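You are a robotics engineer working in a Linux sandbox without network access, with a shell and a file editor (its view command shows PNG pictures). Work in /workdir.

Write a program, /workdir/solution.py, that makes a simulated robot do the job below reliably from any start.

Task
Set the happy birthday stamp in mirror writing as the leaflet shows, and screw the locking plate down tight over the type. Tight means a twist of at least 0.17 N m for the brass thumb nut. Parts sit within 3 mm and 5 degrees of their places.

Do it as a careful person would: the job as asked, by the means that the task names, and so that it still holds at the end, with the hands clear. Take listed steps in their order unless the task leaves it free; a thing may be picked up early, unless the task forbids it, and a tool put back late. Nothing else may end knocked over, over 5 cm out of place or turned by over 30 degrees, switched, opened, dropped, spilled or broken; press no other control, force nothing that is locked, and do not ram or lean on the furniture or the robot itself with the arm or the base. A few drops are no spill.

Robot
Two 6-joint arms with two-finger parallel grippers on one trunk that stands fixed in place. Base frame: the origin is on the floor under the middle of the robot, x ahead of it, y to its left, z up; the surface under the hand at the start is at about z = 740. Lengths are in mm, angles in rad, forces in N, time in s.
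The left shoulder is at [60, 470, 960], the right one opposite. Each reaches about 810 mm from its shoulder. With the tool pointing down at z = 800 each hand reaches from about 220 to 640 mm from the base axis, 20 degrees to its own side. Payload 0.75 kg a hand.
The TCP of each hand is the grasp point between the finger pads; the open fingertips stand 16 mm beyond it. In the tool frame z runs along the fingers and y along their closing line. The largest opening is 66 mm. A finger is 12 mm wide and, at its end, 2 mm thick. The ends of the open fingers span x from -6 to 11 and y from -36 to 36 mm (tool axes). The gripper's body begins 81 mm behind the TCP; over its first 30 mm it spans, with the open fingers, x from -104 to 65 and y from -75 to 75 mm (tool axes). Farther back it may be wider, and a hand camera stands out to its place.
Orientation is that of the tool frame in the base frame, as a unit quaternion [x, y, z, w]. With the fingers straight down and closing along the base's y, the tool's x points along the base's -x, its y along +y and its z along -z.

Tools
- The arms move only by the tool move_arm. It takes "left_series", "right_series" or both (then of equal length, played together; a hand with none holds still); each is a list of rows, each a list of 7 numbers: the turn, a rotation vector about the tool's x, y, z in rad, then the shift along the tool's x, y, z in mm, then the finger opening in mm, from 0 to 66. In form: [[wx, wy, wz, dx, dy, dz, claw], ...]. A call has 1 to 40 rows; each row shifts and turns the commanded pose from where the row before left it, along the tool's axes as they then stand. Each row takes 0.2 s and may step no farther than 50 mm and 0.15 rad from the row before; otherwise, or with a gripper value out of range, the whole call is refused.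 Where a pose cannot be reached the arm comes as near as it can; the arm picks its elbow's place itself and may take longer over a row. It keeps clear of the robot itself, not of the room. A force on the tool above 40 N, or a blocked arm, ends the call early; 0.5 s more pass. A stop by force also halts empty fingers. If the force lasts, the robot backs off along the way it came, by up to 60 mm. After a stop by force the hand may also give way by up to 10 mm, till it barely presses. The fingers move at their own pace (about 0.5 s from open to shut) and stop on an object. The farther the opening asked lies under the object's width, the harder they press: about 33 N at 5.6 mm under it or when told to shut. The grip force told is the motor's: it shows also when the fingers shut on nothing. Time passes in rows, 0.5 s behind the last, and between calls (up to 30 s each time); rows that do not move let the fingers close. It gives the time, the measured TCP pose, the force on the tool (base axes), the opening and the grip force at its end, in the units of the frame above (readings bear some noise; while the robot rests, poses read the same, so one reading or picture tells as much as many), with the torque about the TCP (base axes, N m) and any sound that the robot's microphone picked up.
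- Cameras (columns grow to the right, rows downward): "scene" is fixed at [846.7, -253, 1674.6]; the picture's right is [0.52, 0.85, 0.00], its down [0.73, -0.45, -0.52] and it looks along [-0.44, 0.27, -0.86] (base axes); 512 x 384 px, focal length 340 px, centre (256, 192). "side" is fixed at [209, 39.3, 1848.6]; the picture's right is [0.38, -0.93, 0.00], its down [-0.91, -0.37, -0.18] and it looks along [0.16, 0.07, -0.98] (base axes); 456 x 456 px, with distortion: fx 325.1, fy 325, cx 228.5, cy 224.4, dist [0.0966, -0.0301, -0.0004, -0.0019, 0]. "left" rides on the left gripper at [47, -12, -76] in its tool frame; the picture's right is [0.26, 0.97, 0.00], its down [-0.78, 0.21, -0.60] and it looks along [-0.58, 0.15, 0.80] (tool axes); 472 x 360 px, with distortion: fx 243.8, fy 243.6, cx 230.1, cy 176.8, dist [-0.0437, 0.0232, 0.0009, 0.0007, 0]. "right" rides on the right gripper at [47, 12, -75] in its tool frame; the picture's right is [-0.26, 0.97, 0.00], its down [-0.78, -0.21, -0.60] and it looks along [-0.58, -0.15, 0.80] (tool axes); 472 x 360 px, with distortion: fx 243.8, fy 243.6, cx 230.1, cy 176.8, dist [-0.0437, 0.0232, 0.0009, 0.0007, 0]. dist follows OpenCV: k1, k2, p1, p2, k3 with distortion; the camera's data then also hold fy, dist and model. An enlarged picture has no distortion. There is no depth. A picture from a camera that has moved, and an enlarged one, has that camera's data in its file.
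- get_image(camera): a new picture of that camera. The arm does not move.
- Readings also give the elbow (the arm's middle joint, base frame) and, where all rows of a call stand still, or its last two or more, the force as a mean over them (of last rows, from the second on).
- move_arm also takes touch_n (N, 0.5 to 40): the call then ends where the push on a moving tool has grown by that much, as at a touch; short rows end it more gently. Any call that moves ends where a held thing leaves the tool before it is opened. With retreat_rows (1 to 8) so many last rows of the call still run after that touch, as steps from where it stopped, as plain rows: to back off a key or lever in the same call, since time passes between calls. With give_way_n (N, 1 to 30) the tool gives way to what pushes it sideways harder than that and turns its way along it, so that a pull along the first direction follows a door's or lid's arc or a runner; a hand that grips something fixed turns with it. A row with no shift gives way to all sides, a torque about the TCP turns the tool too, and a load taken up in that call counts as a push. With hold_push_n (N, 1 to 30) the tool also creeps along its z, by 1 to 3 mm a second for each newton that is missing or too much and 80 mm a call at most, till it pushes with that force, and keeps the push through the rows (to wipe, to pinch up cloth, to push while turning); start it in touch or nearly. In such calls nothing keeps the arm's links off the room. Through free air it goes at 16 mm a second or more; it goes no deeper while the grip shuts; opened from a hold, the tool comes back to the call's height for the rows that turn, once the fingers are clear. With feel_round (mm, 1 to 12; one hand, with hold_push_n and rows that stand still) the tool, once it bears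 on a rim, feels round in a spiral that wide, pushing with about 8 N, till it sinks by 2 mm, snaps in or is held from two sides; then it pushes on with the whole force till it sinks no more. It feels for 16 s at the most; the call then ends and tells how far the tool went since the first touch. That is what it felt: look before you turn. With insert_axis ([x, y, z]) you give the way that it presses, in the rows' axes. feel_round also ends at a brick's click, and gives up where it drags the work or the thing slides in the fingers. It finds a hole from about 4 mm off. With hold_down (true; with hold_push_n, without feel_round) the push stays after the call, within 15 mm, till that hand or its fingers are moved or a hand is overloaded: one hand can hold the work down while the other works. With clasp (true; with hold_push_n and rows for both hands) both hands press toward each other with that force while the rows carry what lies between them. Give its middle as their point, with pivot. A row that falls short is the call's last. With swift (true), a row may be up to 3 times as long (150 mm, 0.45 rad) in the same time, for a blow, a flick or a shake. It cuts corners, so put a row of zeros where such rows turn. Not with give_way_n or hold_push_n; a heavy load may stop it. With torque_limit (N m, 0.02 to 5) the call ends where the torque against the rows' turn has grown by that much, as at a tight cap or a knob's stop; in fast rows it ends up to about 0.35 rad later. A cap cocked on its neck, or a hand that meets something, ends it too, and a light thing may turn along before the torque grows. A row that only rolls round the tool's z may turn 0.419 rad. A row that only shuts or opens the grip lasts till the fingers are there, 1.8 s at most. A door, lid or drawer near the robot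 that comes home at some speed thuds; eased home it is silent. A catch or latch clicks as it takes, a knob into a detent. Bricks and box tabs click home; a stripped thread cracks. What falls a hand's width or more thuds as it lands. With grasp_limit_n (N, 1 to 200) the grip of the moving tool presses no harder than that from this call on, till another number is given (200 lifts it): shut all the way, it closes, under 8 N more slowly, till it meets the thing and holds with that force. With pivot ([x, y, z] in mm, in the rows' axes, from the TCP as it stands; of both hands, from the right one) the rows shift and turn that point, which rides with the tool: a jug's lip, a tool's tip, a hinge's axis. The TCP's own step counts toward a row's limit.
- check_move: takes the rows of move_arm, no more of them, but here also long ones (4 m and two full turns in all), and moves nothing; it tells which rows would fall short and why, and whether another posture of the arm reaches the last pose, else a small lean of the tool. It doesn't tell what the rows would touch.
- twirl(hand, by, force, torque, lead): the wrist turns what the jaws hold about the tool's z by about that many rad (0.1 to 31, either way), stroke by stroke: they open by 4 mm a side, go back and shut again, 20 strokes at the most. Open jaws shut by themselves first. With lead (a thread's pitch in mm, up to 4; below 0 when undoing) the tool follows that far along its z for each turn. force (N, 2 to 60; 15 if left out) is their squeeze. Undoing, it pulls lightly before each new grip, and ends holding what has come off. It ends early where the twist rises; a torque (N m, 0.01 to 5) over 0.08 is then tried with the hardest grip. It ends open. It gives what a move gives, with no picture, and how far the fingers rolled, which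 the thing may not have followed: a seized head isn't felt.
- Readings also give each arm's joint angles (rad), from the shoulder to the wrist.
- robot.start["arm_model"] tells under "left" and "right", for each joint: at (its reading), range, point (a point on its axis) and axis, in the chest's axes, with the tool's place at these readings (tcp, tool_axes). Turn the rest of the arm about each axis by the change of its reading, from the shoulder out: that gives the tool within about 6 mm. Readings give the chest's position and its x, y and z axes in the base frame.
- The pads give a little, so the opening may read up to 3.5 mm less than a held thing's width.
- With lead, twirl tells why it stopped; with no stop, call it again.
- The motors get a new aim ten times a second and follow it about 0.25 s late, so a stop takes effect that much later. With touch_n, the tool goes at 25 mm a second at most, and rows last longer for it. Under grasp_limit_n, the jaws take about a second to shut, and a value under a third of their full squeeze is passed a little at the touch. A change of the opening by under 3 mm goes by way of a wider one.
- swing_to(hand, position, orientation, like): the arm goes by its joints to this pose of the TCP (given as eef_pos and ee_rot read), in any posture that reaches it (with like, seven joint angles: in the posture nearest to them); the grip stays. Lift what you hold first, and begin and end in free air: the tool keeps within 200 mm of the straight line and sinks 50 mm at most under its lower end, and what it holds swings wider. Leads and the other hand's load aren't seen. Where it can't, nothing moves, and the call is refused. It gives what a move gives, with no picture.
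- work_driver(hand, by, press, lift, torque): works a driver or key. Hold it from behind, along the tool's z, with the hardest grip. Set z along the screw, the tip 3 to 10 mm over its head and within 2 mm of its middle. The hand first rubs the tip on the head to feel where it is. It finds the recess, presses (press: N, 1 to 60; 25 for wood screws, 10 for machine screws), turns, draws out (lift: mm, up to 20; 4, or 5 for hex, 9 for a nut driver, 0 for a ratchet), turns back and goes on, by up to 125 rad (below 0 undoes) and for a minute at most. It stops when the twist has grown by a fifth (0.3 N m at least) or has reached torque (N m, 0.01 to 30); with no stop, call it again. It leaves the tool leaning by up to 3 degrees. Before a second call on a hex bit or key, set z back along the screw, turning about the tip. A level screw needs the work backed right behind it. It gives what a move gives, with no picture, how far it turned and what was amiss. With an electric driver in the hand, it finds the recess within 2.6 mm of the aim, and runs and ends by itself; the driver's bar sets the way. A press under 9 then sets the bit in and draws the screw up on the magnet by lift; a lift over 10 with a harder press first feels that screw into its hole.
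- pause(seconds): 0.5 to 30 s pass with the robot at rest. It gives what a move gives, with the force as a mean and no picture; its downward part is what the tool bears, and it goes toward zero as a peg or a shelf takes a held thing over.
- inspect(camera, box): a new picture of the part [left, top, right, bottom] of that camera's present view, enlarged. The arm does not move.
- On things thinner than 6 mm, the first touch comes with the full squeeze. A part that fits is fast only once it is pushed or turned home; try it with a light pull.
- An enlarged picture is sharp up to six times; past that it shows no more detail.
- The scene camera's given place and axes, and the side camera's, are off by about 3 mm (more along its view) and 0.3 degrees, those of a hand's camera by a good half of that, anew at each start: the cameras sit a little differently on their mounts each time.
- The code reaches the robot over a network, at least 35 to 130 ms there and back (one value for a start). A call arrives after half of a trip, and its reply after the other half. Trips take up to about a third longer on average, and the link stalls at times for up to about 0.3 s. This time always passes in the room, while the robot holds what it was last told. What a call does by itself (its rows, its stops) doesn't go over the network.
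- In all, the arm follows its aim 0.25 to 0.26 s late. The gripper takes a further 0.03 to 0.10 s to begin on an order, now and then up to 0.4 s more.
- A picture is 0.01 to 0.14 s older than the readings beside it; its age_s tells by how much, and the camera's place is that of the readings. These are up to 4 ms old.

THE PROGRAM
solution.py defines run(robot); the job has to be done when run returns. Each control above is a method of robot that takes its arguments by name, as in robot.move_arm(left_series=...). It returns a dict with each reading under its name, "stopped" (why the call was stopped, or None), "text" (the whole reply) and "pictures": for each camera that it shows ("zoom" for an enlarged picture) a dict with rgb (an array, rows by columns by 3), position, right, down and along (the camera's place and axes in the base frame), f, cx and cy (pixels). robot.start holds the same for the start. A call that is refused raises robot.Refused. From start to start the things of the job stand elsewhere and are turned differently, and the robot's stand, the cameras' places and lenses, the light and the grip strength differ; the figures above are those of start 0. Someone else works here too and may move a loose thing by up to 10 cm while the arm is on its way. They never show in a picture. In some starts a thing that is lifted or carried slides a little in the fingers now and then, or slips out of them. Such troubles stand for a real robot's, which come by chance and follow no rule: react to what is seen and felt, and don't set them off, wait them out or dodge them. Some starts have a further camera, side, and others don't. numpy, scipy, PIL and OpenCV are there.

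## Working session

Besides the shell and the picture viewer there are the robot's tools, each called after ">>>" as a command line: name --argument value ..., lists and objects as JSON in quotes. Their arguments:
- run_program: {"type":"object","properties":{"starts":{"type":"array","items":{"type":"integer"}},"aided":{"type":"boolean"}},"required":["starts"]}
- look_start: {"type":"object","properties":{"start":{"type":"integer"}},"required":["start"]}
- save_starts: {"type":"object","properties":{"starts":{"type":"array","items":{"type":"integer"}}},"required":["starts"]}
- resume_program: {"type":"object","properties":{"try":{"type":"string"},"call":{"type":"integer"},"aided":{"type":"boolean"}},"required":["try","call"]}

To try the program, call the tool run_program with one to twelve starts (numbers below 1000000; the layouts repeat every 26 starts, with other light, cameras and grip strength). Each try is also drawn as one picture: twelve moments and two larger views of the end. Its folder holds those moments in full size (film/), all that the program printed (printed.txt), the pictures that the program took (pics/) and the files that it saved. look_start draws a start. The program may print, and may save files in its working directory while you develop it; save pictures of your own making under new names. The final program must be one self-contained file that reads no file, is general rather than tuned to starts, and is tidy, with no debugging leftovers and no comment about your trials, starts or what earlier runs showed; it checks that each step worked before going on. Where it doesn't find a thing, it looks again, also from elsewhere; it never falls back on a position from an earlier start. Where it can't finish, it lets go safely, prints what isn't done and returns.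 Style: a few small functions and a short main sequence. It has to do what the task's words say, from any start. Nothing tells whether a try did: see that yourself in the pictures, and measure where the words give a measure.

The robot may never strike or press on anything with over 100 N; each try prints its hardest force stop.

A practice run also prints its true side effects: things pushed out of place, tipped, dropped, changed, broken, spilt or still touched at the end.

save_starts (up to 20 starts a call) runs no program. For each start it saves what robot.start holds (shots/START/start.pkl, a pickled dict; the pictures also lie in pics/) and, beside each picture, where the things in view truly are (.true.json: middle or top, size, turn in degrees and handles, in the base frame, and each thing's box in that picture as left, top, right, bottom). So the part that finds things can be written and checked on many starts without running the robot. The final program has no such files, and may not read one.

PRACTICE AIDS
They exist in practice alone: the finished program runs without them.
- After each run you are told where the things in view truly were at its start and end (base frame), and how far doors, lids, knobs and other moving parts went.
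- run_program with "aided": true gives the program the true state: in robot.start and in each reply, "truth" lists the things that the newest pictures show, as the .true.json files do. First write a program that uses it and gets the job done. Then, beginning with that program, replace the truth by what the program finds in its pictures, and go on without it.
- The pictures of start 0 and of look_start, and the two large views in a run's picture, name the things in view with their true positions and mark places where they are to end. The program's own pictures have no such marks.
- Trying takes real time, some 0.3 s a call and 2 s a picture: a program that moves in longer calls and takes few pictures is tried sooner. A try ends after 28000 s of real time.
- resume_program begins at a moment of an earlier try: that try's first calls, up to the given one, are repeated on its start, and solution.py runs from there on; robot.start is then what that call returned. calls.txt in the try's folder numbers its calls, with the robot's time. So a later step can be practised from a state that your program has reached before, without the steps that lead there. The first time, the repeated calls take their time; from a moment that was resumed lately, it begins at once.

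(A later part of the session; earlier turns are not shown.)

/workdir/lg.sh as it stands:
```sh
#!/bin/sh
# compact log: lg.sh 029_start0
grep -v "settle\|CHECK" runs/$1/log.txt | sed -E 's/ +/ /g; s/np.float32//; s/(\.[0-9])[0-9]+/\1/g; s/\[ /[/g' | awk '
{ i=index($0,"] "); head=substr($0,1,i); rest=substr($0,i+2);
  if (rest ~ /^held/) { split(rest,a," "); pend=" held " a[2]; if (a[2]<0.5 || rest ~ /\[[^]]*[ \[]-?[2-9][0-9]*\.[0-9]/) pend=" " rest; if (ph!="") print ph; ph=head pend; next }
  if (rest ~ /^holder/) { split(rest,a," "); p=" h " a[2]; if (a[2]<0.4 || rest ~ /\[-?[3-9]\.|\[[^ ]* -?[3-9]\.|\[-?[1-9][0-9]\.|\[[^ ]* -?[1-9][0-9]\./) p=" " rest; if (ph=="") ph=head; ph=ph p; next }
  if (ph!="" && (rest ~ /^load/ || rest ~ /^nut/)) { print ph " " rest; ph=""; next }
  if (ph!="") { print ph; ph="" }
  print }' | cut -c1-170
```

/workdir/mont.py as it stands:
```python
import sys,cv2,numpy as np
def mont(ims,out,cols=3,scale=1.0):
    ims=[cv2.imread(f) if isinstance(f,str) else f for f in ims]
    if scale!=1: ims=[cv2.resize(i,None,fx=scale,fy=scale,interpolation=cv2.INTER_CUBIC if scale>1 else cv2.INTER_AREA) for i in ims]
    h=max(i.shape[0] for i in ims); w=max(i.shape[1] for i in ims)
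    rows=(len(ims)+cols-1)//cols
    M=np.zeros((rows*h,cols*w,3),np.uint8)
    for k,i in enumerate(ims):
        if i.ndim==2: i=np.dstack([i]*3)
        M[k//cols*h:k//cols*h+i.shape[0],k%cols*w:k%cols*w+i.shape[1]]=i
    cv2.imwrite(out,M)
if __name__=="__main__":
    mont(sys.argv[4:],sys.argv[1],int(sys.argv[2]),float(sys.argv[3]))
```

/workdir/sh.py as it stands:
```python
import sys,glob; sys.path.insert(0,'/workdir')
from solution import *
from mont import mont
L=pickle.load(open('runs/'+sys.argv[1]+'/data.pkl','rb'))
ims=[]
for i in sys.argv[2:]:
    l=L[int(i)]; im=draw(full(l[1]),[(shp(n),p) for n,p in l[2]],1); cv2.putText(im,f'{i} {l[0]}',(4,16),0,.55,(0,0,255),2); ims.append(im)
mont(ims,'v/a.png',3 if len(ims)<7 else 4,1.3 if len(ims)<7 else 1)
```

View /workdir/runs/040_start2/film.png

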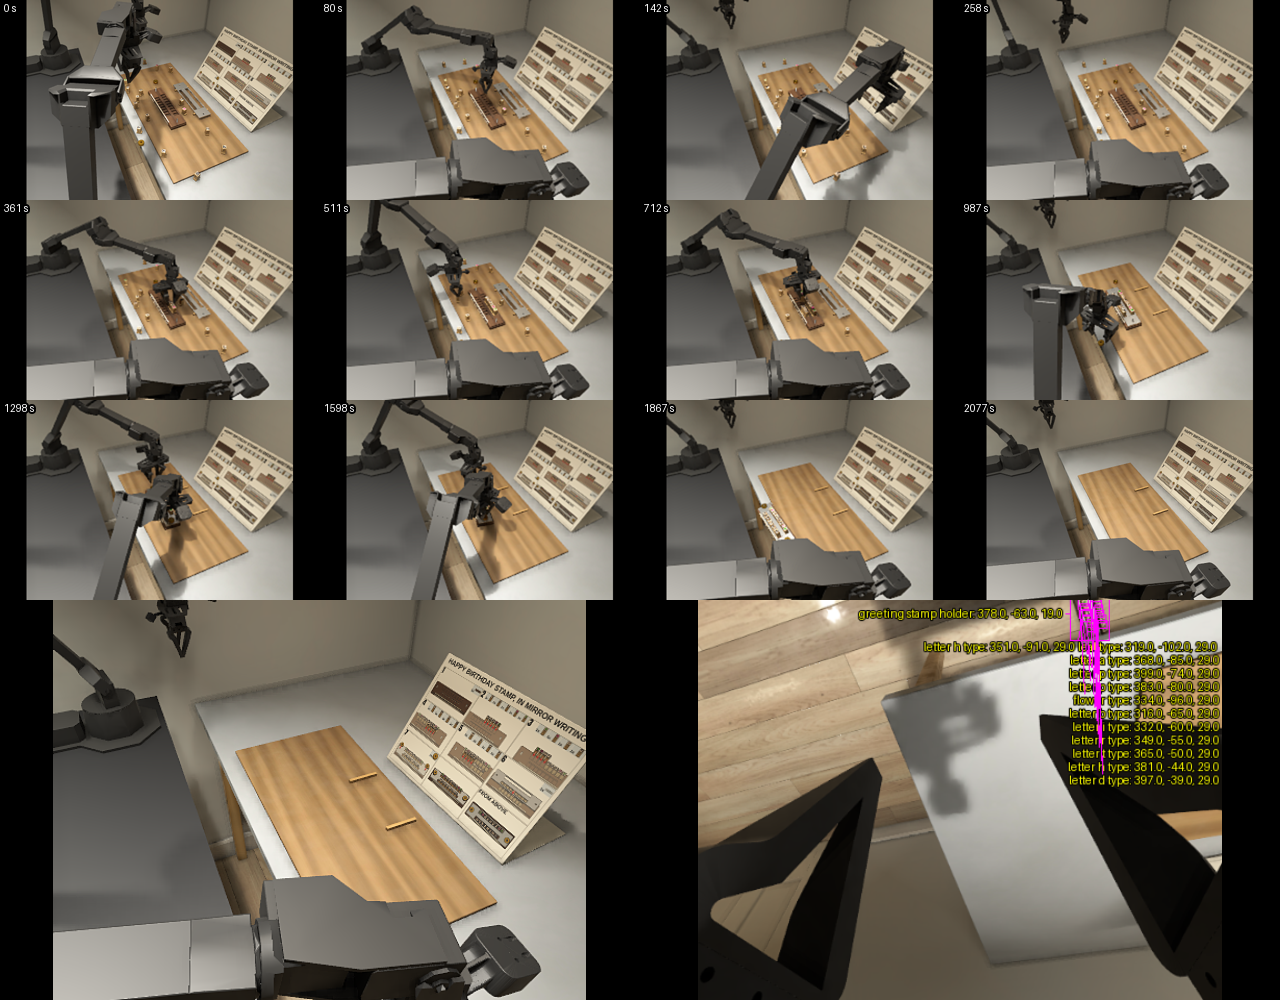

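```bash
cd /workdir; sed -n '/GAVEUP the holder got/,$p' runs/040_start2/log.txt | grep -v "holder 0.[01]\|nut 0.[01]" | sed -E 's/ +/ /g' | cut -c1-140 | head -50; python sh.py 040_start2 259 260 261 269 270 271; grep -n "" runs/040_start2/calls.txt | sed -n '920,928p' | cut -c1-400
```

```text
[258 t1695 c909] GAVEUP the holder got away
[258 t1713 c917] holder 0.68 [-3.15 0.38 1.43 -0.36 -0.11 0.04]
[259 t1713 c917] CHECKPOINT 917
[259 t1723 c920] holder 0.73 [ 1.9 -0.04 -0.65 0.08 -0.09 -0. ]
[260 t1723 c920] has nut 0.77 [111.37 -0.1 26.07]
[260 t1729 c922] holder 0.66 [ 1.47 -0.65 -1.83 -0.12 0.37 -0.44]
[260 t1732 c923] settle [ 0.39 0.64 -1.95]
[260 t1733 c924] stud right 23.70 2.70 120
[267 t1766 c948] CHECKPOINT 948
[269 t1783 c953] locate holder 0.62 [377.92 33.65 747.66 -0.84 -0.54 -99.03]
[269 t1797 c956] holder 0.66 [ 0.41 0.05 -0.24 -0.14 0.27 -0.19]
[270 t1797 c956] has nut 0.80 [111.37 0.33 28.35]
[270 t1803 c958] holder 0.64 [ 1.67 -0.68 -1.51 -0. 0.28 -0.2 ]
[270 t1806 c959] settle [-0.18 -0.58 -1.78]
[270 t1807 c960] stud right 23.80 2.72 120
[277 t1840 c984] CHECKPOINT 984
[279 t1857 c989] locate holder 0.40 [301.79 -5.25 749.48 -0.15 -0.12 -87.22]
[279 t1870 c992] holder 0.42 [ 6.07 -3.01 0.71 0.55 0.03 4.21]
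[280 t1870 c992] has nut 0.72 [108.95 -1.25 26.07]
[280 t1876 c994] holder 0.46 [-0.58 2.47 0.31 0.1 -0.15 -0.23]
[280 t1879 c995] settle [1.5 1.41 1.2 ]
[280 t1881 c997] stud right 25.00 2.46 120
[287 t1914 c1021] CHECKPOINT 1021
[290 t1932 c1027] locate holder 0.21 [297.52 25.64 748.77 -0.45 -0.24 90.86]
[291 t1952 c1029] GAVEUP the holder is not to be seen
[294 t1986 c1036] locate holder 0.22 [296.19 49.38 748.42 -0.01 -0.15 -89.46]
[295 t2006 c1038] GAVEUP the holder is not to be seen
[295 t2027 c1040] resync 40 [ -2.48 -11.28 24.51 1.8 -13.69 -3.52]
[298 t2040 c1047] locate holder 0.20 [297.43 46.02 748.58 -0.62 -0.09 90.96]
[299 t2060 c1049] GAVEUP the holder is not to be seen
920:920 1723.1 s inspect
921:921 1729.2 s move_arm
922:922 1729.2 s inspect
923:923 1731.9 s move_arm
924:924 1733.0 s move_arm
925:925 1736.9 s move_arm
926:926 1736.9 s inspect
927:927 1739.3 s move_arm
928:928 1740.8 s move_arm
```

View /workdir/v/a.png

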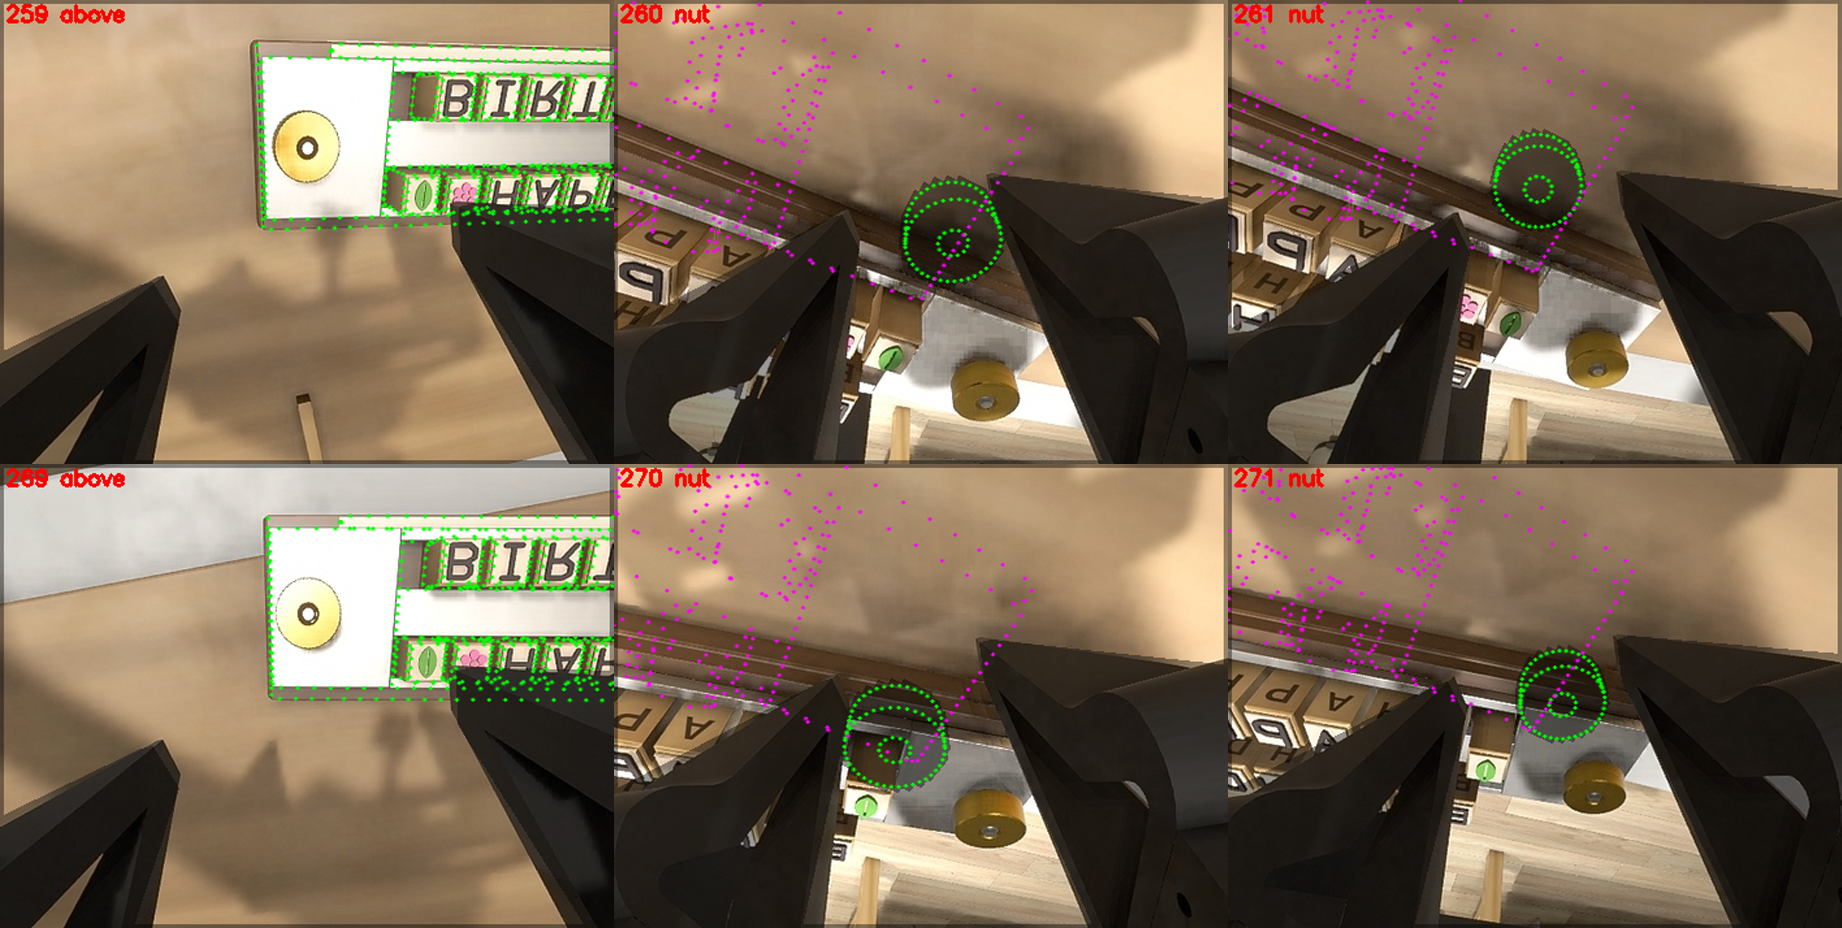

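```bash
cd /workdir; ./lg.sh 040_start55 | grep -n "survey\|GAVEUP\|plan A\|plan None\|GONE\|missed" | cut -c1-520 | head -30; grep -n "survey" runs/040_start55/log.txt | head -2 | cut -c1-700
```

```text
11:[40 t271 c93] survey 19 plate[588, 41, 759]0 H[400, -345, 758]0 Y[402, -386, 756]0 Y[465, -295, 768]1 nut[605, -268, 756]0 P[497, -206, 761]0 T[512, -249, 767]0 I[429, -1
28:[52 t320 c125] plan A [356. 436. 757.] left 5.2 True tilt 10.1 265
281:[202 t1385 c530] GAVEUP no A is to be seen
287:[231 t1612 c591] survey 4 plate[588, 41, 759]0 Y[402, -385, 757]0 nut[605, -267, 756]0 nut[523, -24, 753]0
423:[299 t2287 c758] GAVEUP no A is to be seen
427:[326 t2531 c815] survey 4 plate[588, 41, 759]0 Y[401, -386, 757]0 nut[605, -268, 755]0 nut[523, -25, 753]0
596:[427 t3403 c1048] GAVEUP no A is to be seen
601:[454 t3579 c1107] survey 4 plate[588, 41, 759]0 Y[402, -385, 757]0 nut[605, -268, 756]0 nut[523, -25, 753]1
720:[505 t4076 c1227] plan None [709. 221. 769.] left 20.0 False tilt 40.0 434
854:[575 t4704 c1384] GAVEUP no A is to be seen
11:[40 t271 c93] survey 19 plate[588, 41, 759]0 H[400, -345, 758]0 Y[402, -386, 756]0 Y[465, -295, 768]1 nut[605, -268, 756]0 P[497, -206, 761]0 T[512, -249, 767]0 I[429, -162, 763]1 B[294, -228, 759]0 leaf[359, 29, 765]0 nut[523, -25, 752]1 A[356, 436, 757]0 flower[639, 287, 763]0 R[556, 282, 763]0 flower[544, 334, 759]1 leaf[549, 220, 764]1 D[475, 215, 762]2 P[300, 187, 758]0 H[372, 150, 764]0
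413:[231 t1612 c591] survey 4 plate[588, 41, 759]0 Y[402, -385, 757]0 nut[605, -267, 756]0 nut[523, -24, 753]0
```

```bash
cd /workdir; ./lg.sh 040_start32 | sed -n '/plan I/,/GAVEUP/p' | cut -c1-140 | head -90;  grep "survey" runs/040_start32/log.txt | cut -c1-700
```

```text
[189 t1092 c615] plan I [364. -166. 764.] right 0.8 True tilt 9.5 264
[190 t1103 c618] hover 0.6 [-1.5 0.7 0.3 -0.3 -0.4 1.2]
[190 t1109 c623] held 0.5
[191 t1111 c625] held 0.5 h 0.5 load [0.4 1.6 46.5 0.1 0.2 -0.4]
[192 t1114 c627] held 0.5 h 0.5 load [-2.2 -0.8 7.2 0.0 0.0 0.2]
[193 t1118 c629] held 0.5 h 0.5 load [0.0 -0.2 0.5 0.4 -0.6 -0.5]
[194 t1122 c632] h 0.4
[195 t1122 c632] SET I 0.6 [0.5 0.1 1.5 0.5 0.4 1.2] 0.8 I
[195 t1122 c632] plan R [473. 389. 758.] left 4.5 True tilt 10.5 407
[196 t1130 c635] hover 0.7 [-0.2 0.9 -5.2 0.1 -0.0 0.5]
[196 t1136 c639] held 0.7 [0.0 -0.2 2.8 -0.3 0.7 0.1] 14.0
[197 t1140 c641] held 0.6 h 0.7 load [-1.4 -0.6 45.0 0.5 -0.4 0.1 ]
[198 t1143 c643] held 0.6 h 0.6 load [0.3 -0.1 9.5 0.0 -0.4 -0.2]
[199 t1148 c645] held 0.6 h 0.6 load [0.0 0.1 4.0 0.4 -0.0 -0.3]
[200 t1151 c648] held 0.6 h 0.6 load [0.6 1.2 14.2 0.2 -0.8 -0.0]
[201 t1153 c650] held 0.6 h 0.6 load [-0.7 1.8 10.4 0.1 -0.2 0.2]
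[202 t1157 c652] held 0.6 h 0.6 load [0.1 -0.5 0.4 -0.3 -0.4 0.0]
[203 t1160 c655] h 0.7
[204 t1160 c655] SET R 0.7 [0.3 -0.3 -0.9 0.2 -0.2 -0.0] 0.9 R
[204 t1160 c655] plan B [352. -53. 761.] right 1.4 True tilt 9.8 387
[205 t1172 c658] hover 0.6 [2.5 -1.3 3.3 0.1 -2. -0.9]
[205 t1178 c663] held 0.5 [-1.1 -0.3 0.0 0.0 2.2 -0.8] 14.0
[206 t1180 c665] held 0.5 h 0.4 load [5.2 1.4 45.9 0.5 -0.3 0.0]
[207 t1183 c667] held 0.5 h 0.5 load [1.6 -1.5 9.6 -0.2 0.1 0.2]
[208 t1187 c669] held 0.4 [0.0 -0.0 -0.0 -0.1 0.0 -0.1] 14.0 h 0.4 load [-0.3 0.1 0.3 0.0 0.5 0.0]
[209 t1190 c672] h 0.4
[210 t1190 c672] SET B 0.6 [0.3 -0. 0.5 -0.3 -0.7 -1.6] 0.9 B
[210 t1190 c672] plan T [303. -194. 759.] right 9.3 True tilt 9.7 283
[211 t1196 c674] hover 0.6 [-0.1 -1.5 -4.1 0.2 0.8 -0.2]
[211 t1203 c679] held 0.5
[212 t1206 c680] stopped stopped in row 13 (right hand): the held thing left the tool; the commanded pose is now the measured one
[212 t1208 c683] GONE 0.1
[212 t1217 c686] h 0.7
[213 t1217 c686] SET P 0.7 [0.4 -0.0 0.4 0.1 -0.4 0.2] 0.9 P
[213 t1217 c686] SET P 0.7 [0.4 -0.2 0.5 0.0 -0.6 -0.0] 0.9 P
[213 t1217 c686] SET Y 0.7 [0.1 -0.2 -0.4 -0.2 0.1 -0.2] 0.9 Y
[213 t1217 c686] SET flower 0.0 [0.1 -0.1 -0.8 -0.0 -0.4 -0.2] 0.9 flower
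[213 t1217 c686] SET leaf 0.7 [-0. -0.0 -0.3 -0.2 0.0 0.6] 0.9 leaf
[213 t1228 c689] h 0.5
[214 t1228 c689] SET H 0.6 [-0.0 -0.5 1.8 1.1 0.4 0.0] 0.9 H
[214 t1228 c689] SET flower 0.6 [0.4 -0.0 0.6 0.9 -0.6 0.2] 0.8 flower
[214 t1228 c689] SET A 0.6 [0.4 -0.7 2.3 1.0 0.2 -0.0] 0.8 A
[214 t1228 c689] SET leaf 0.6 [-0.2 -0.1 0.5 0.8 0.8 1.8] 0.8 leaf
[214 t1228 c689] SET I 0.6 [-0.3 0.0 0.2 -0.5 -0.0 0.5] 0.9 I
[214 t1228 c689] SET R 0.6 [0.5 -0.4 1.9 0.9 0.4 0.4] 0.9 R
[214 t1228 c689] SET B 0.6 [-0.2 -0.0 0.2 -0.3 0.2 0.7] 0.9 B
[214 t1240 c692] h 0.7
[215 t1240 c692] doubt [446. 18. 777.]
[215 t1245 c696] witness 0.3 T88 0.3 N91 0.3 N92 0.4 T158 0.3 T100 0.2 T2 [450. 15. 759.]
[217 t1245 c696] look round visit
[218 t1256 c699] plan None [386. -44. 756.] left 19.1 False tilt 29.8 239
[219 t1269 c702] hover 0.6 [-0.6 2.3 -0.2 0.2 -0.2 4.0]
[219 t1275 c707] held 0.5
[220 t1275 c707] rest 0 4.2
[220 t1283 c709] held 0.5
[220 t1283 c709] rest 0 4.2
[220 t1285 c710] put [0.1 -0.8 -0.9 0.1 -0.4 0.0]
[221 t1290 c714] hover 0.6 [2.6 -1.5 -2.7 -0.3 0.0 -0.6]
[221 t1290 c714] plan None [362. 153. 762.] left 8.0 False tilt 0.3 159
[222 t1296 c716] hover 0.7 [0.1 0.6 4.0 0.7 0.2 0.0]
[222 t1296 c716] plan T [362. 152. 766.] left 1.6 True tilt 10.3 264
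[223 t1301 c718] hover 0.7 [-1.3 -0.7 -0.8 0.6 -0.0 -0.3]
[223 t1308 c724] held 0.6
[224 t1314 c726] held 0.6 h 0.6 load [-3.5 0.0 44.0 -0.0 0.4 0.4]
[225 t1316 c728] held 0.6 h 0.6 load [-2.6 -1.0 9.9 -0.1 0.1 -0.1]
[226 t1321 c730] held 0.5 h 0.6 load [0.9 0.2 -0.1 0.0 -0.7 -0.0]
[227 t1324 c733] h 0.7
[228 t1324 c733] SET T 0.7 [0.0 0.2 0.0 -0.2 0.5 0. ] 0.7 T
[228 t1324 c733] plan H [642. -129. 767.] right 12.5 False tilt 30.6 42
[229 t1335 c736] hover 0.6 [-1.2 2.9 -0.5 0.5 1.7 -3.1 ]
[229 t1342 c742] held 0.3 [0.3 0.9 0.0 0.5 0.0 -1.2] 13.1
[230 t1342 c742] rest 0 1.1
[230 t1346 c744] held 0.3 [0.5 -0.4 0.1 0.2 0.2 0.0] 13.0
[230 t1346 c744] rest 0 1.1
[230 t1349 c745] put [0.0 2.1 -0.9 0.1 0.1 0.1 ]
[231 t1353 c749] hover 0.6 [0.5 -0.8 -0.8 -1.6 0.6 -1.2]
[231 t1353 c749] plan H [365. 5. 764.] left 1.5 True tilt 10.7 387
[232 t1362 c752] hover 0.7 [1.0 -0.7 1.1 1.5 -0.1 2.1]
[232 t1368 c756] held 0.7
[233 t1370 c758] held 0.6 h 0.7 load [5.0 0.3 43.0 -0.1 -0.4 0.0]
[234 t1372 c760] held 0.6 h 0.6 load [4.9 -0.2 7.0 -0.2 -0.3 0.1 ]
[235 t1376 c763] held 0.7 h 0.6 load [0.2 0.0 8.2 -0.3 0.2 -0.2]
[236 t1380 c765] held 0.6 h 0.6 load [-0.3 -0.1 -0.0 -0.3 0.2 -0.1]
[237 t1384 c768] h 0.7
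[238 t1384 c768] SET H 0.7 [-0.3 0.0 0.6 -0.1 0.3 0.0] 0.8 H
[238 t1384 c768] plan D [622. 191. 762.] left 10.4 False tilt 19.9 153
[239 t1389 c770] hover 0.7 [-0.2 -0.9 1.9 0.9 0.1 0.1]
[239 t1395 c775] held 0.6
[240 t1395 c775] rest 0 0.5
[240 t1399 c777] held 0.6
[36 t231 c83] survey 20 plate[594, 36, 759]0 None[446, -379, 754]1 H[642, -129, 767]1 Y[565, -145, 768]1 T[303, -194, 760]0 A[366, -111, 765]0 B[352, -52, 760]0 leaf[302, -53, 751]1 Y[390, -16, 765]1 P[541, 42, 764]0 A[362, 366, 764]0 H[405, 465, 757]0 R[473, 389, 757]1 D[622, 191, 762]0 flower[625, 341, 763]0 nut[451, 196, 752]0 P[399, 286, 763]1 leaf[352, 308, 764]1 None[304, 187, 747]90 nut[538, 120, 752]0
[189 t1092 c615] survey 11 plate[594, 36, 759]0 H[642, -129, 767]1 Y[565, -144, 766]0 T[303, -194, 759]0 I[364, -166, 764]1 A[366, -112, 765]0 B[352, -53, 761]0 R[473, 389, 758]1 D[622, 191, 762]0 nut[452, 195, 753]0 nut[537, 120, 752]0
```

```bash
cd /workdir; ls runs/040_start55 | head; ls runs/040_start55/film; ./lg.sh 040_start55 | sed -n '1,12p;150,283p' | grep -v "held\|hover\|SET\|rest\|put\| h 0" | cut -c1-140
```

```text
calls.txt
data.pkl
film
film.png
log.txt
pics
points.pkl
printed.txt
solution.py
00_0s.png
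01_92s.png
02_231s.png
03_369s.png
04_724s.png
05_1134s.png
06_1580s.png
07_1961s.png
08_2720s.png
09_3389s.png
10_4414s.png
11_4717s.png
[0 t9 c8] seek holder 0.6 [461.7 34.0 750.9 0.4 1.1 -90.4]
[0 t9 c8] seek plate 0.8 [595.9 38.9 758.5 -0.3 -0.7 90.1]
[0 t9 c8] seek board 0.8 [494.2 39.2 750.2 -0.0 -0.7 0.0]
[0 t9 c8] seek leaflet 0.8 [704.6 34.4 751.5 -1.4 -59.0 -2.3]
[0 t43 c9] resync 40 [4.0 -15. 24.5 -3.8 -9.4 3.0]
[12 t110 c36] cal [454.1 36.0 749. 0. 0. -90.3 ] [0.3 0.4 0.4 0.2 0.3 0.3] 12
[36 t257 c85] doubt [304. 106. 754.]
[36 t264 c89] witness 0.1 T177 0.3 T89 0.2 T175 0.2 T98 0.1 T156 0.1 N91 [304. 106. 759.]
[38 t264 c89] doubt [279. 513. 762.]
[38 t271 c93] witness [279. 513. 759.]
[40 t271 c93] survey 19 plate[588, 41, 759]0 H[400, -345, 758]0 Y[402, -386, 756]0 Y[465, -295, 768]1 nut[605, -268, 756]0 P[497, -206, 761]
[40 t271 c93] plan H [372. 150. 764.] left 4.0 True tilt 9.8 388
[138 t776 c371] look round visit
[139 t778 c373] look round visit
[140 t788 c376] look round visit
[141 t800 c379] doubt [304. 105. 755.]
[141 t813 c383] witness 0.3 T90 0.2 T96 0.2 T96 [304. 105. 759.]
[143 t813 c383] look round visit
[144 t822 c386] look round visit
[145 t837 c389] look round visit
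[146 t848 c392] look round visit
[147 t864 c395] look round visit
[148 t867 c397] look round visit
[148 t876 c398] resync 40 [0.8 9.8 -22.9 2.1 17.3 -5.0]
[149 t878 c401] look round visit
[150 t883 c403] look round visit
[151 t893 c406] look round visit
[152 t900 c408] look round visit
[153 t908 c410] look round visit
[154 t922 c412] look round visit
[155 t939 c415] look round visit
[156 t951 c418] look round visit
[157 t962 c421] look round visit
[158 t965 c423] look round visit
[159 t974 c425] look round visit
[160 t982 c428] look round visit
[161 t989 c430] look round visit
[162 t1001 c432] look round visit
[162 t1016 c434] resync 40 [-4.3 12.3 -30.0 6.1 17.1 -6.0]
[163 t1018 c437] look round visit
[164 t1028 c440] look round visit
[165 t1042 c443] look round visit
[166 t1048 c445] look round visit
[167 t1053 c447] look round visit
[168 t1060 c449] doubt [305. 102. 758.]
[168 t1074 c453] witness 0.3 T92 0.2 T178 0.1 T178 0.3 T85 0.2 T99 0.2 T95 [305. 102. 759.]
[170 t1074 c453] look round visit
[171 t1082 c455] doubt [721. 236. 756.]
[171 t1090 c459] witness 0.3 N86 0.2 N95 [719. 237. 759.]
[173 t1090 c459] look round visit
[174 t1095 c461] look round visit
[175 t1100 c463] look round visit
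[176 t1102 c465] look round visit
[177 t1112 c467] look round visit
[178 t1120 c469] doubt [718. 237. 756.]
[178 t1126 c473] witness 0.2 N89 0.2 N95 [716. 237. 759.]
[180 t1126 c473] look round visit
[181 t1138 c476] look round visit
[182 t1149 c479] look round visit
[183 t1159 c482] look round visit
[184 t1171 c484] look round visit
[185 t1182 c487] look round visit
[186 t1190 c490] look round visit
[187 t1202 c493] look round visit
[188 t1204 c495] look round visit
[189 t1209 c497] look round visit
[190 t1216 c500] look round visit
[191 t1226 c502] look round visit
[191 t1238 c503] resync 40 [1.8 13.6 -25.6 1.2 23.2 -1.9]
[192 t1240 c506] look round visit
[193 t1254 c509] look round visit
[194 t1261 c512] look round comb
[194 t1271 c516] witness [636. -78. 759.]
[194 t1271 c516] witness [607. -78. 759.]
[194 t1271 c516] witness [578. -78. 759.]
[194 t1271 c516] witness [549. -78. 759.]
[194 t1271 c516] witness [636. -49. 759.]
[194 t1271 c516] witness [607. -49. 759.]
[194 t1271 c516] witness 0.2 T158 [578. -49. 759.]
[194 t1271 c516] witness [548. -49. 759.]
[194 t1271 c516] witness [636. -20. 759.]
[194 t1271 c516] witness [607. -20. 759.]
[194 t1271 c516] witness [577. -20. 759.]
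[194 t1271 c516] witness [548. -20. 759.]
[194 t1271 c516] witness [636. 9. 759.]
[194 t1271 c516] witness [607. 9. 759.]
[194 t1271 c516] witness [577. 9. 759.]
[194 t1271 c516] witness [548. 9. 759.]
[194 t1271 c516] witness [636. 38. 759.]
[194 t1271 c516] witness [606. 38. 759.]
[194 t1271 c516] witness [577. 38. 759.]
[194 t1271 c516] witness [548. 38. 759.]
[196 t1311 c521] witness [635. 45. 759.]
[196 t1311 c521] witness [606. 45. 759.]
[196 t1311 c521] witness [577. 45. 759.]
[196 t1311 c521] witness [548. 45. 759.]
[196 t1311 c521] witness [635. 74. 759.]
[196 t1311 c521] witness [606. 74. 759.]
[196 t1311 c521] witness [577. 74. 759.]
[196 t1311 c521] witness [548. 74. 759.]
[196 t1311 c521] witness [635. 103. 759.]
[196 t1311 c521] witness 0.2 T153 [606. 103. 759.]
[196 t1311 c521] witness 0.1 T160 [577. 103. 759.]
[196 t1311 c521] witness [548. 103. 759.]
[196 t1311 c521] witness [635. 132. 759.]
[196 t1311 c521] witness [606. 132. 759.]
[196 t1311 c521] witness [577. 132. 759.]
[196 t1311 c521] witness [548. 132. 759.]
[196 t1311 c521] witness [635. 161. 759.]
[196 t1311 c521] witness [606. 161. 759.]
[196 t1311 c521] witness [577. 161. 759.]
[196 t1311 c521] witness [547. 161. 759.]
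[198 t1311 c521] look round comb
[198 t1345 c525] witness [411. 164. 759.]
[198 t1345 c525] witness 0.1 T160 0.2 T159 0.1 T167 [440. 165. 759.]
[198 t1345 c525] witness [470. 165. 759.]
[198 t1345 c525] witness [499. 166. 759.]
[198 t1345 c525] witness [411. 135. 759.]
[198 t1345 c525] witness 0.2 T179 0.2 T179 0.1 N90 [441. 135. 759.]
[198 t1345 c525] witness [470. 136. 759.]
[198 t1345 c525] witness [500. 136. 759.]
[198 t1345 c525] witness [412. 105. 759.]
[198 t1345 c525] witness 0.4 T91 0.4 T89 0.2 T2 0.2 T97 0.2 T2 [441. 106. 759.]
[198 t1345 c525] witness [500. 106. 759.]
[198 t1345 c525] witness [412. 76. 759.]
[198 t1345 c525] witness 0.3 T173 0.2 T167 0.3 T89 0.3 T89 0.4 T157 0.1 N90 [442. 76. 759.]
[198 t1345 c525] witness [501. 77. 759.]
[198 t1345 c525] witness [412. 46. 759.]
[198 t1345 c525] witness [501. 47. 759.]
[200 t1385 c530] witness [414. 40. 759.]
[200 t1385 c530] witness [503. 41. 759.]
[200 t1385 c530] witness [414. 10. 759.]
[200 t1385 c530] witness [503. 11. 759.]
[200 t1385 c530] witness [415. -19. 759.]
[200 t1385 c530] witness 0.2 N1 0.1 N180 [504. -18. 759.]
[200 t1385 c530] witness [415. -49. 759.]
[200 t1385 c530] witness [445. -49. 759.]
[200 t1385 c530] witness [474. -48. 759.]
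[200 t1385 c530] witness 0.2 N2 0.1 N180 [504. -48. 759.]
[200 t1385 c530] witness [416. -79. 759.]
[200 t1385 c530] witness [445. -78. 759.]
[200 t1385 c530] witness [475. -78. 759.]
[200 t1385 c530] witness [505. -77. 759.]
[202 t1385 c530] GAVEUP no A is to be seen
[227 t1595 c583] doubt [306. 106. 744.]
```

View /workdir/runs/040_start55/film.png

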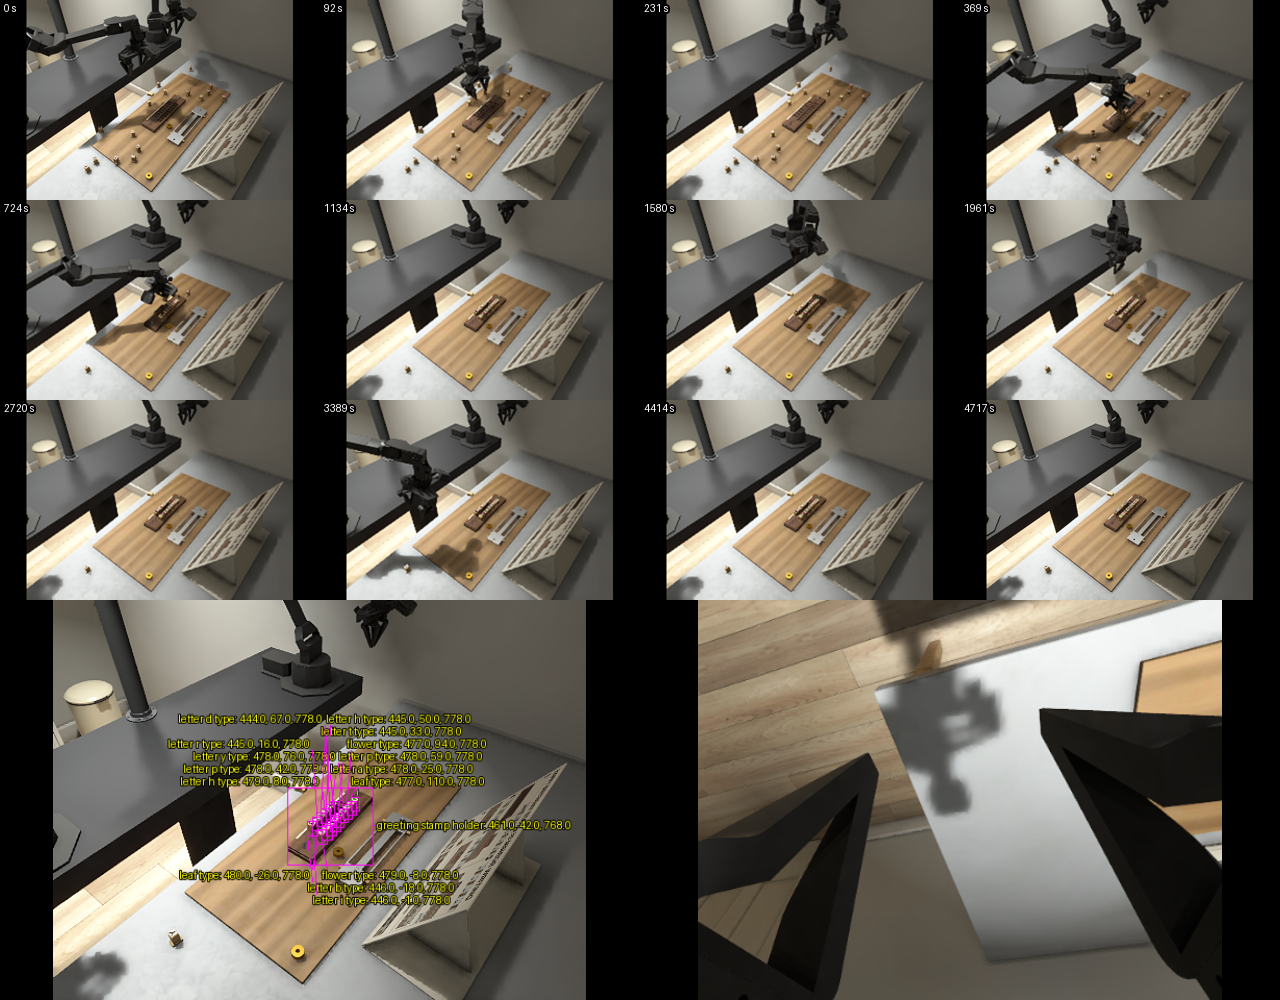

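```bash
cd /workdir; python sh.py 040_start55 36 37 141 142 168 169; cp v/a.png v/b.png; ./lg.sh 040_start32 | sed -n '1,/GAVEUP/p' | tail -75 | grep -v "rest" | cut -c1-130
```

```text
[136 t794 c430] put [-1.9 -0.5 -3.1 -0.3 -0.0 0.0]
[137 t798 c434] hover 0.5 [-1.4 -0.2 -2.5 -0.1 1.3 -1.4]
[137 t798 c434] plan None [364. -166. 762.] right 8.0 False tilt 1.4 273
[138 t802 c436] hover 0.5 [0.3 -0.0 -0.4 -0.5 0.8 1.5]
[138 t807 c441] held 0.3 [0.3 -0.4 -0.6 -0.2 -0.2 -0.7 ] 13.1
[139 t809 c443] held 0.3 [-0.0 -0.1 -0.1 0.1 -0.1 -0.2] 13.1
[139 t812 c444] put [-2.3 -3.7 -2.2 -0.6 0.2 0.0]
[140 t816 c448] hover 0.5 [-3.5 -3.1 -2.0 -0.5 1.8 -1.1]
[140 t816 c448] plan None [362. -169. 763.] right 8.0 False tilt 1.9 273
[141 t819 c450] hover 0.5 [-0.6 -0.3 -0.7 -1.3 0.2 0.8]
[141 t824 c454] held 0.3 [-0.0 -0.1 1.2 0.0 -0.6 -0.2] 12.9
[142 t826 c456] held 0.3 [0.1 -0.2 0.2 0.0 -0.2 -0.0] 12.9
[142 t828 c457] put [0.3 -3.2 -3.1 -0.4 -0.0 0.3 ]
[143 t832 c461] hover 0.5 [-0.4 -2.4 -3.1 -0.1 1.7 -0.3]
[143 t832 c461] plan None [365. -168. 762.] right 8.0 False tilt 1.7 273
[144 t836 c463] hover 0.5 [0.3 -0.5 0.7 -1.1 0.4 0.4]
[144 t842 c468] held 0.3 [0.2 -0.3 -0.1 0.1 -0.6 -0.3] 12.9
[145 t844 c470] held 0.3 [0.0 -0.2 0.1 0.2 -0.5 -0.1] 12.9
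[145 t846 c471] put [-2.1 -2.9 -2.4 -0.7 0.1 0.0]
[146 t850 c475] hover 0.5 [-3.3 -2.2 -0.9 -0.3 1.1 -2. ]
[146 t850 c475] plan None [362. -168. 764.] right 8.0 False tilt 1.1 273
[147 t854 c477] hover 0.5 [-0.0 -0.8 -1.0 -0.5 0.4 0.7]
[147 t859 c482] held 0.3 [1.4 -0.3 -3.0 0.0 0.1 -0.9] 12.5
[148 t861 c484] held 0.2 [-0.0 0.1 -0.2 -0.0 0.1 -0.0] 12.5
[148 t864 c485] put [-3.0 -3.6 -2.1 -0.6 0.3 0.1]
[149 t868 c489] hover 0.5 [-2.2 -3.0 -1.5 -0.3 1.3 -1.1]
[149 t868 c489] plan None [363. -169. 763.] right 8.0 False tilt 1.3 273
[150 t871 c491] hover 0.5 [0.4 -0.5 -2.3 -0.7 0.8 -0.6]
[150 t877 c496] held 0.3 [0.5 -0.1 -1.4 0.2 0.1 -0.2] 12.9
[151 t879 c498] held 0.3 [-0.0 -0.0 -0.3 0.0 0.1 -0.0] 12.9
[151 t881 c499] put [-0.6 -2.3 -3.3 -0.5 -0.0 0.3]
[152 t885 c503] hover 0.5 [-1.3 -2.1 -2.0 -0.9 1.5 -0.3]
[152 t885 c503] plan None [364. -168. 763.] right 8.0 False tilt 1.8 273
[153 t888 c505] hover 0.5 [-0.3 -0.4 0.3 -1.3 0.2 -0.4]
[153 t894 c510] held 0.3 [0.7 -0.1 0.0 0.2 -0.3 -0.4] 13.6
[154 t896 c512] held 0.3 [0.5 -0.1 0.1 0.1 -0.1 -0. ] 12.6
[154 t898 c513] put [-1.1 -2.7 -1.2 -0.8 -0.1 0.4 ]
[155 t902 c517] hover 0.5 [-0.6 -2.1 -1.7 -1.3 1.6 -0.4]
[155 t902 c517] plan None [365. -168. 763.] right 8.0 False tilt 2.0 273
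[156 t906 c519] hover 0.5 [0.5 -0.1 -3.2 1.1 0.6 1.7]
[156 t912 c524] held 0.3 [0.7 -0.1 -0.4 0.1 -0.2 -0.9] 12.7
[157 t914 c526] held 0.2 [0.0 -0.0 -0.1 -0.0 0.2 -0.2] 12.7
[157 t916 c527] put [-0.4 -1.8 -4.6 -0.6 -0.2 -0.0]
[158 t921 c531] hover 0.5 [-0.2 -1.0 -1.3 -0.0 1.4 -1.2]
[158 t921 c531] plan None [365. -167. 763.] right 8.0 False tilt 1.4 273
[159 t924 c533] hover 0.5 [0.5 -0.3 -1.6 -0.9 0.5 -0.5]
[159 t930 c538] held 0.3 [0.5 -0.1 -2. 0.5 -0.0 0.1 ] 13.1
[160 t932 c540] held 0.3 [-0.1 -0.1 -0.3 0.1 -0.3 0.0] 13.1
[160 t934 c541] put [-1.5 -2.0 -2.9 -0.7 -0.2 0.4]
[161 t938 c545] hover 0.5 [-1.7 -1.3 -1.5 -0.2 1.6 0.4]
[161 t938 c545] plan None [364. -167. 763.] right 8.0 False tilt 1.6 273
[162 t942 c547] hover 0.5 [-0.5 -0.4 -1.3 -1.6 0.4 0.0]
[162 t947 c551] held 0.3 [-0.3 -0.1 0.8 0.1 -0.4 -0.2] 12.8
[163 t949 c553] held 0.3 [-0.1 -0.2 0.1 0.1 -0.1 -0.1] 12.8
[163 t951 c554] put [0.1 -1.8 -2.3 -0.5 -0.3 -0. ]
[164 t955 c558] hover 0.5 [-1.5 -1.8 -1.9 -0.5 1.3 -0.5 ]
[164 t955 c558] GAVEUP the I could not be taken
```

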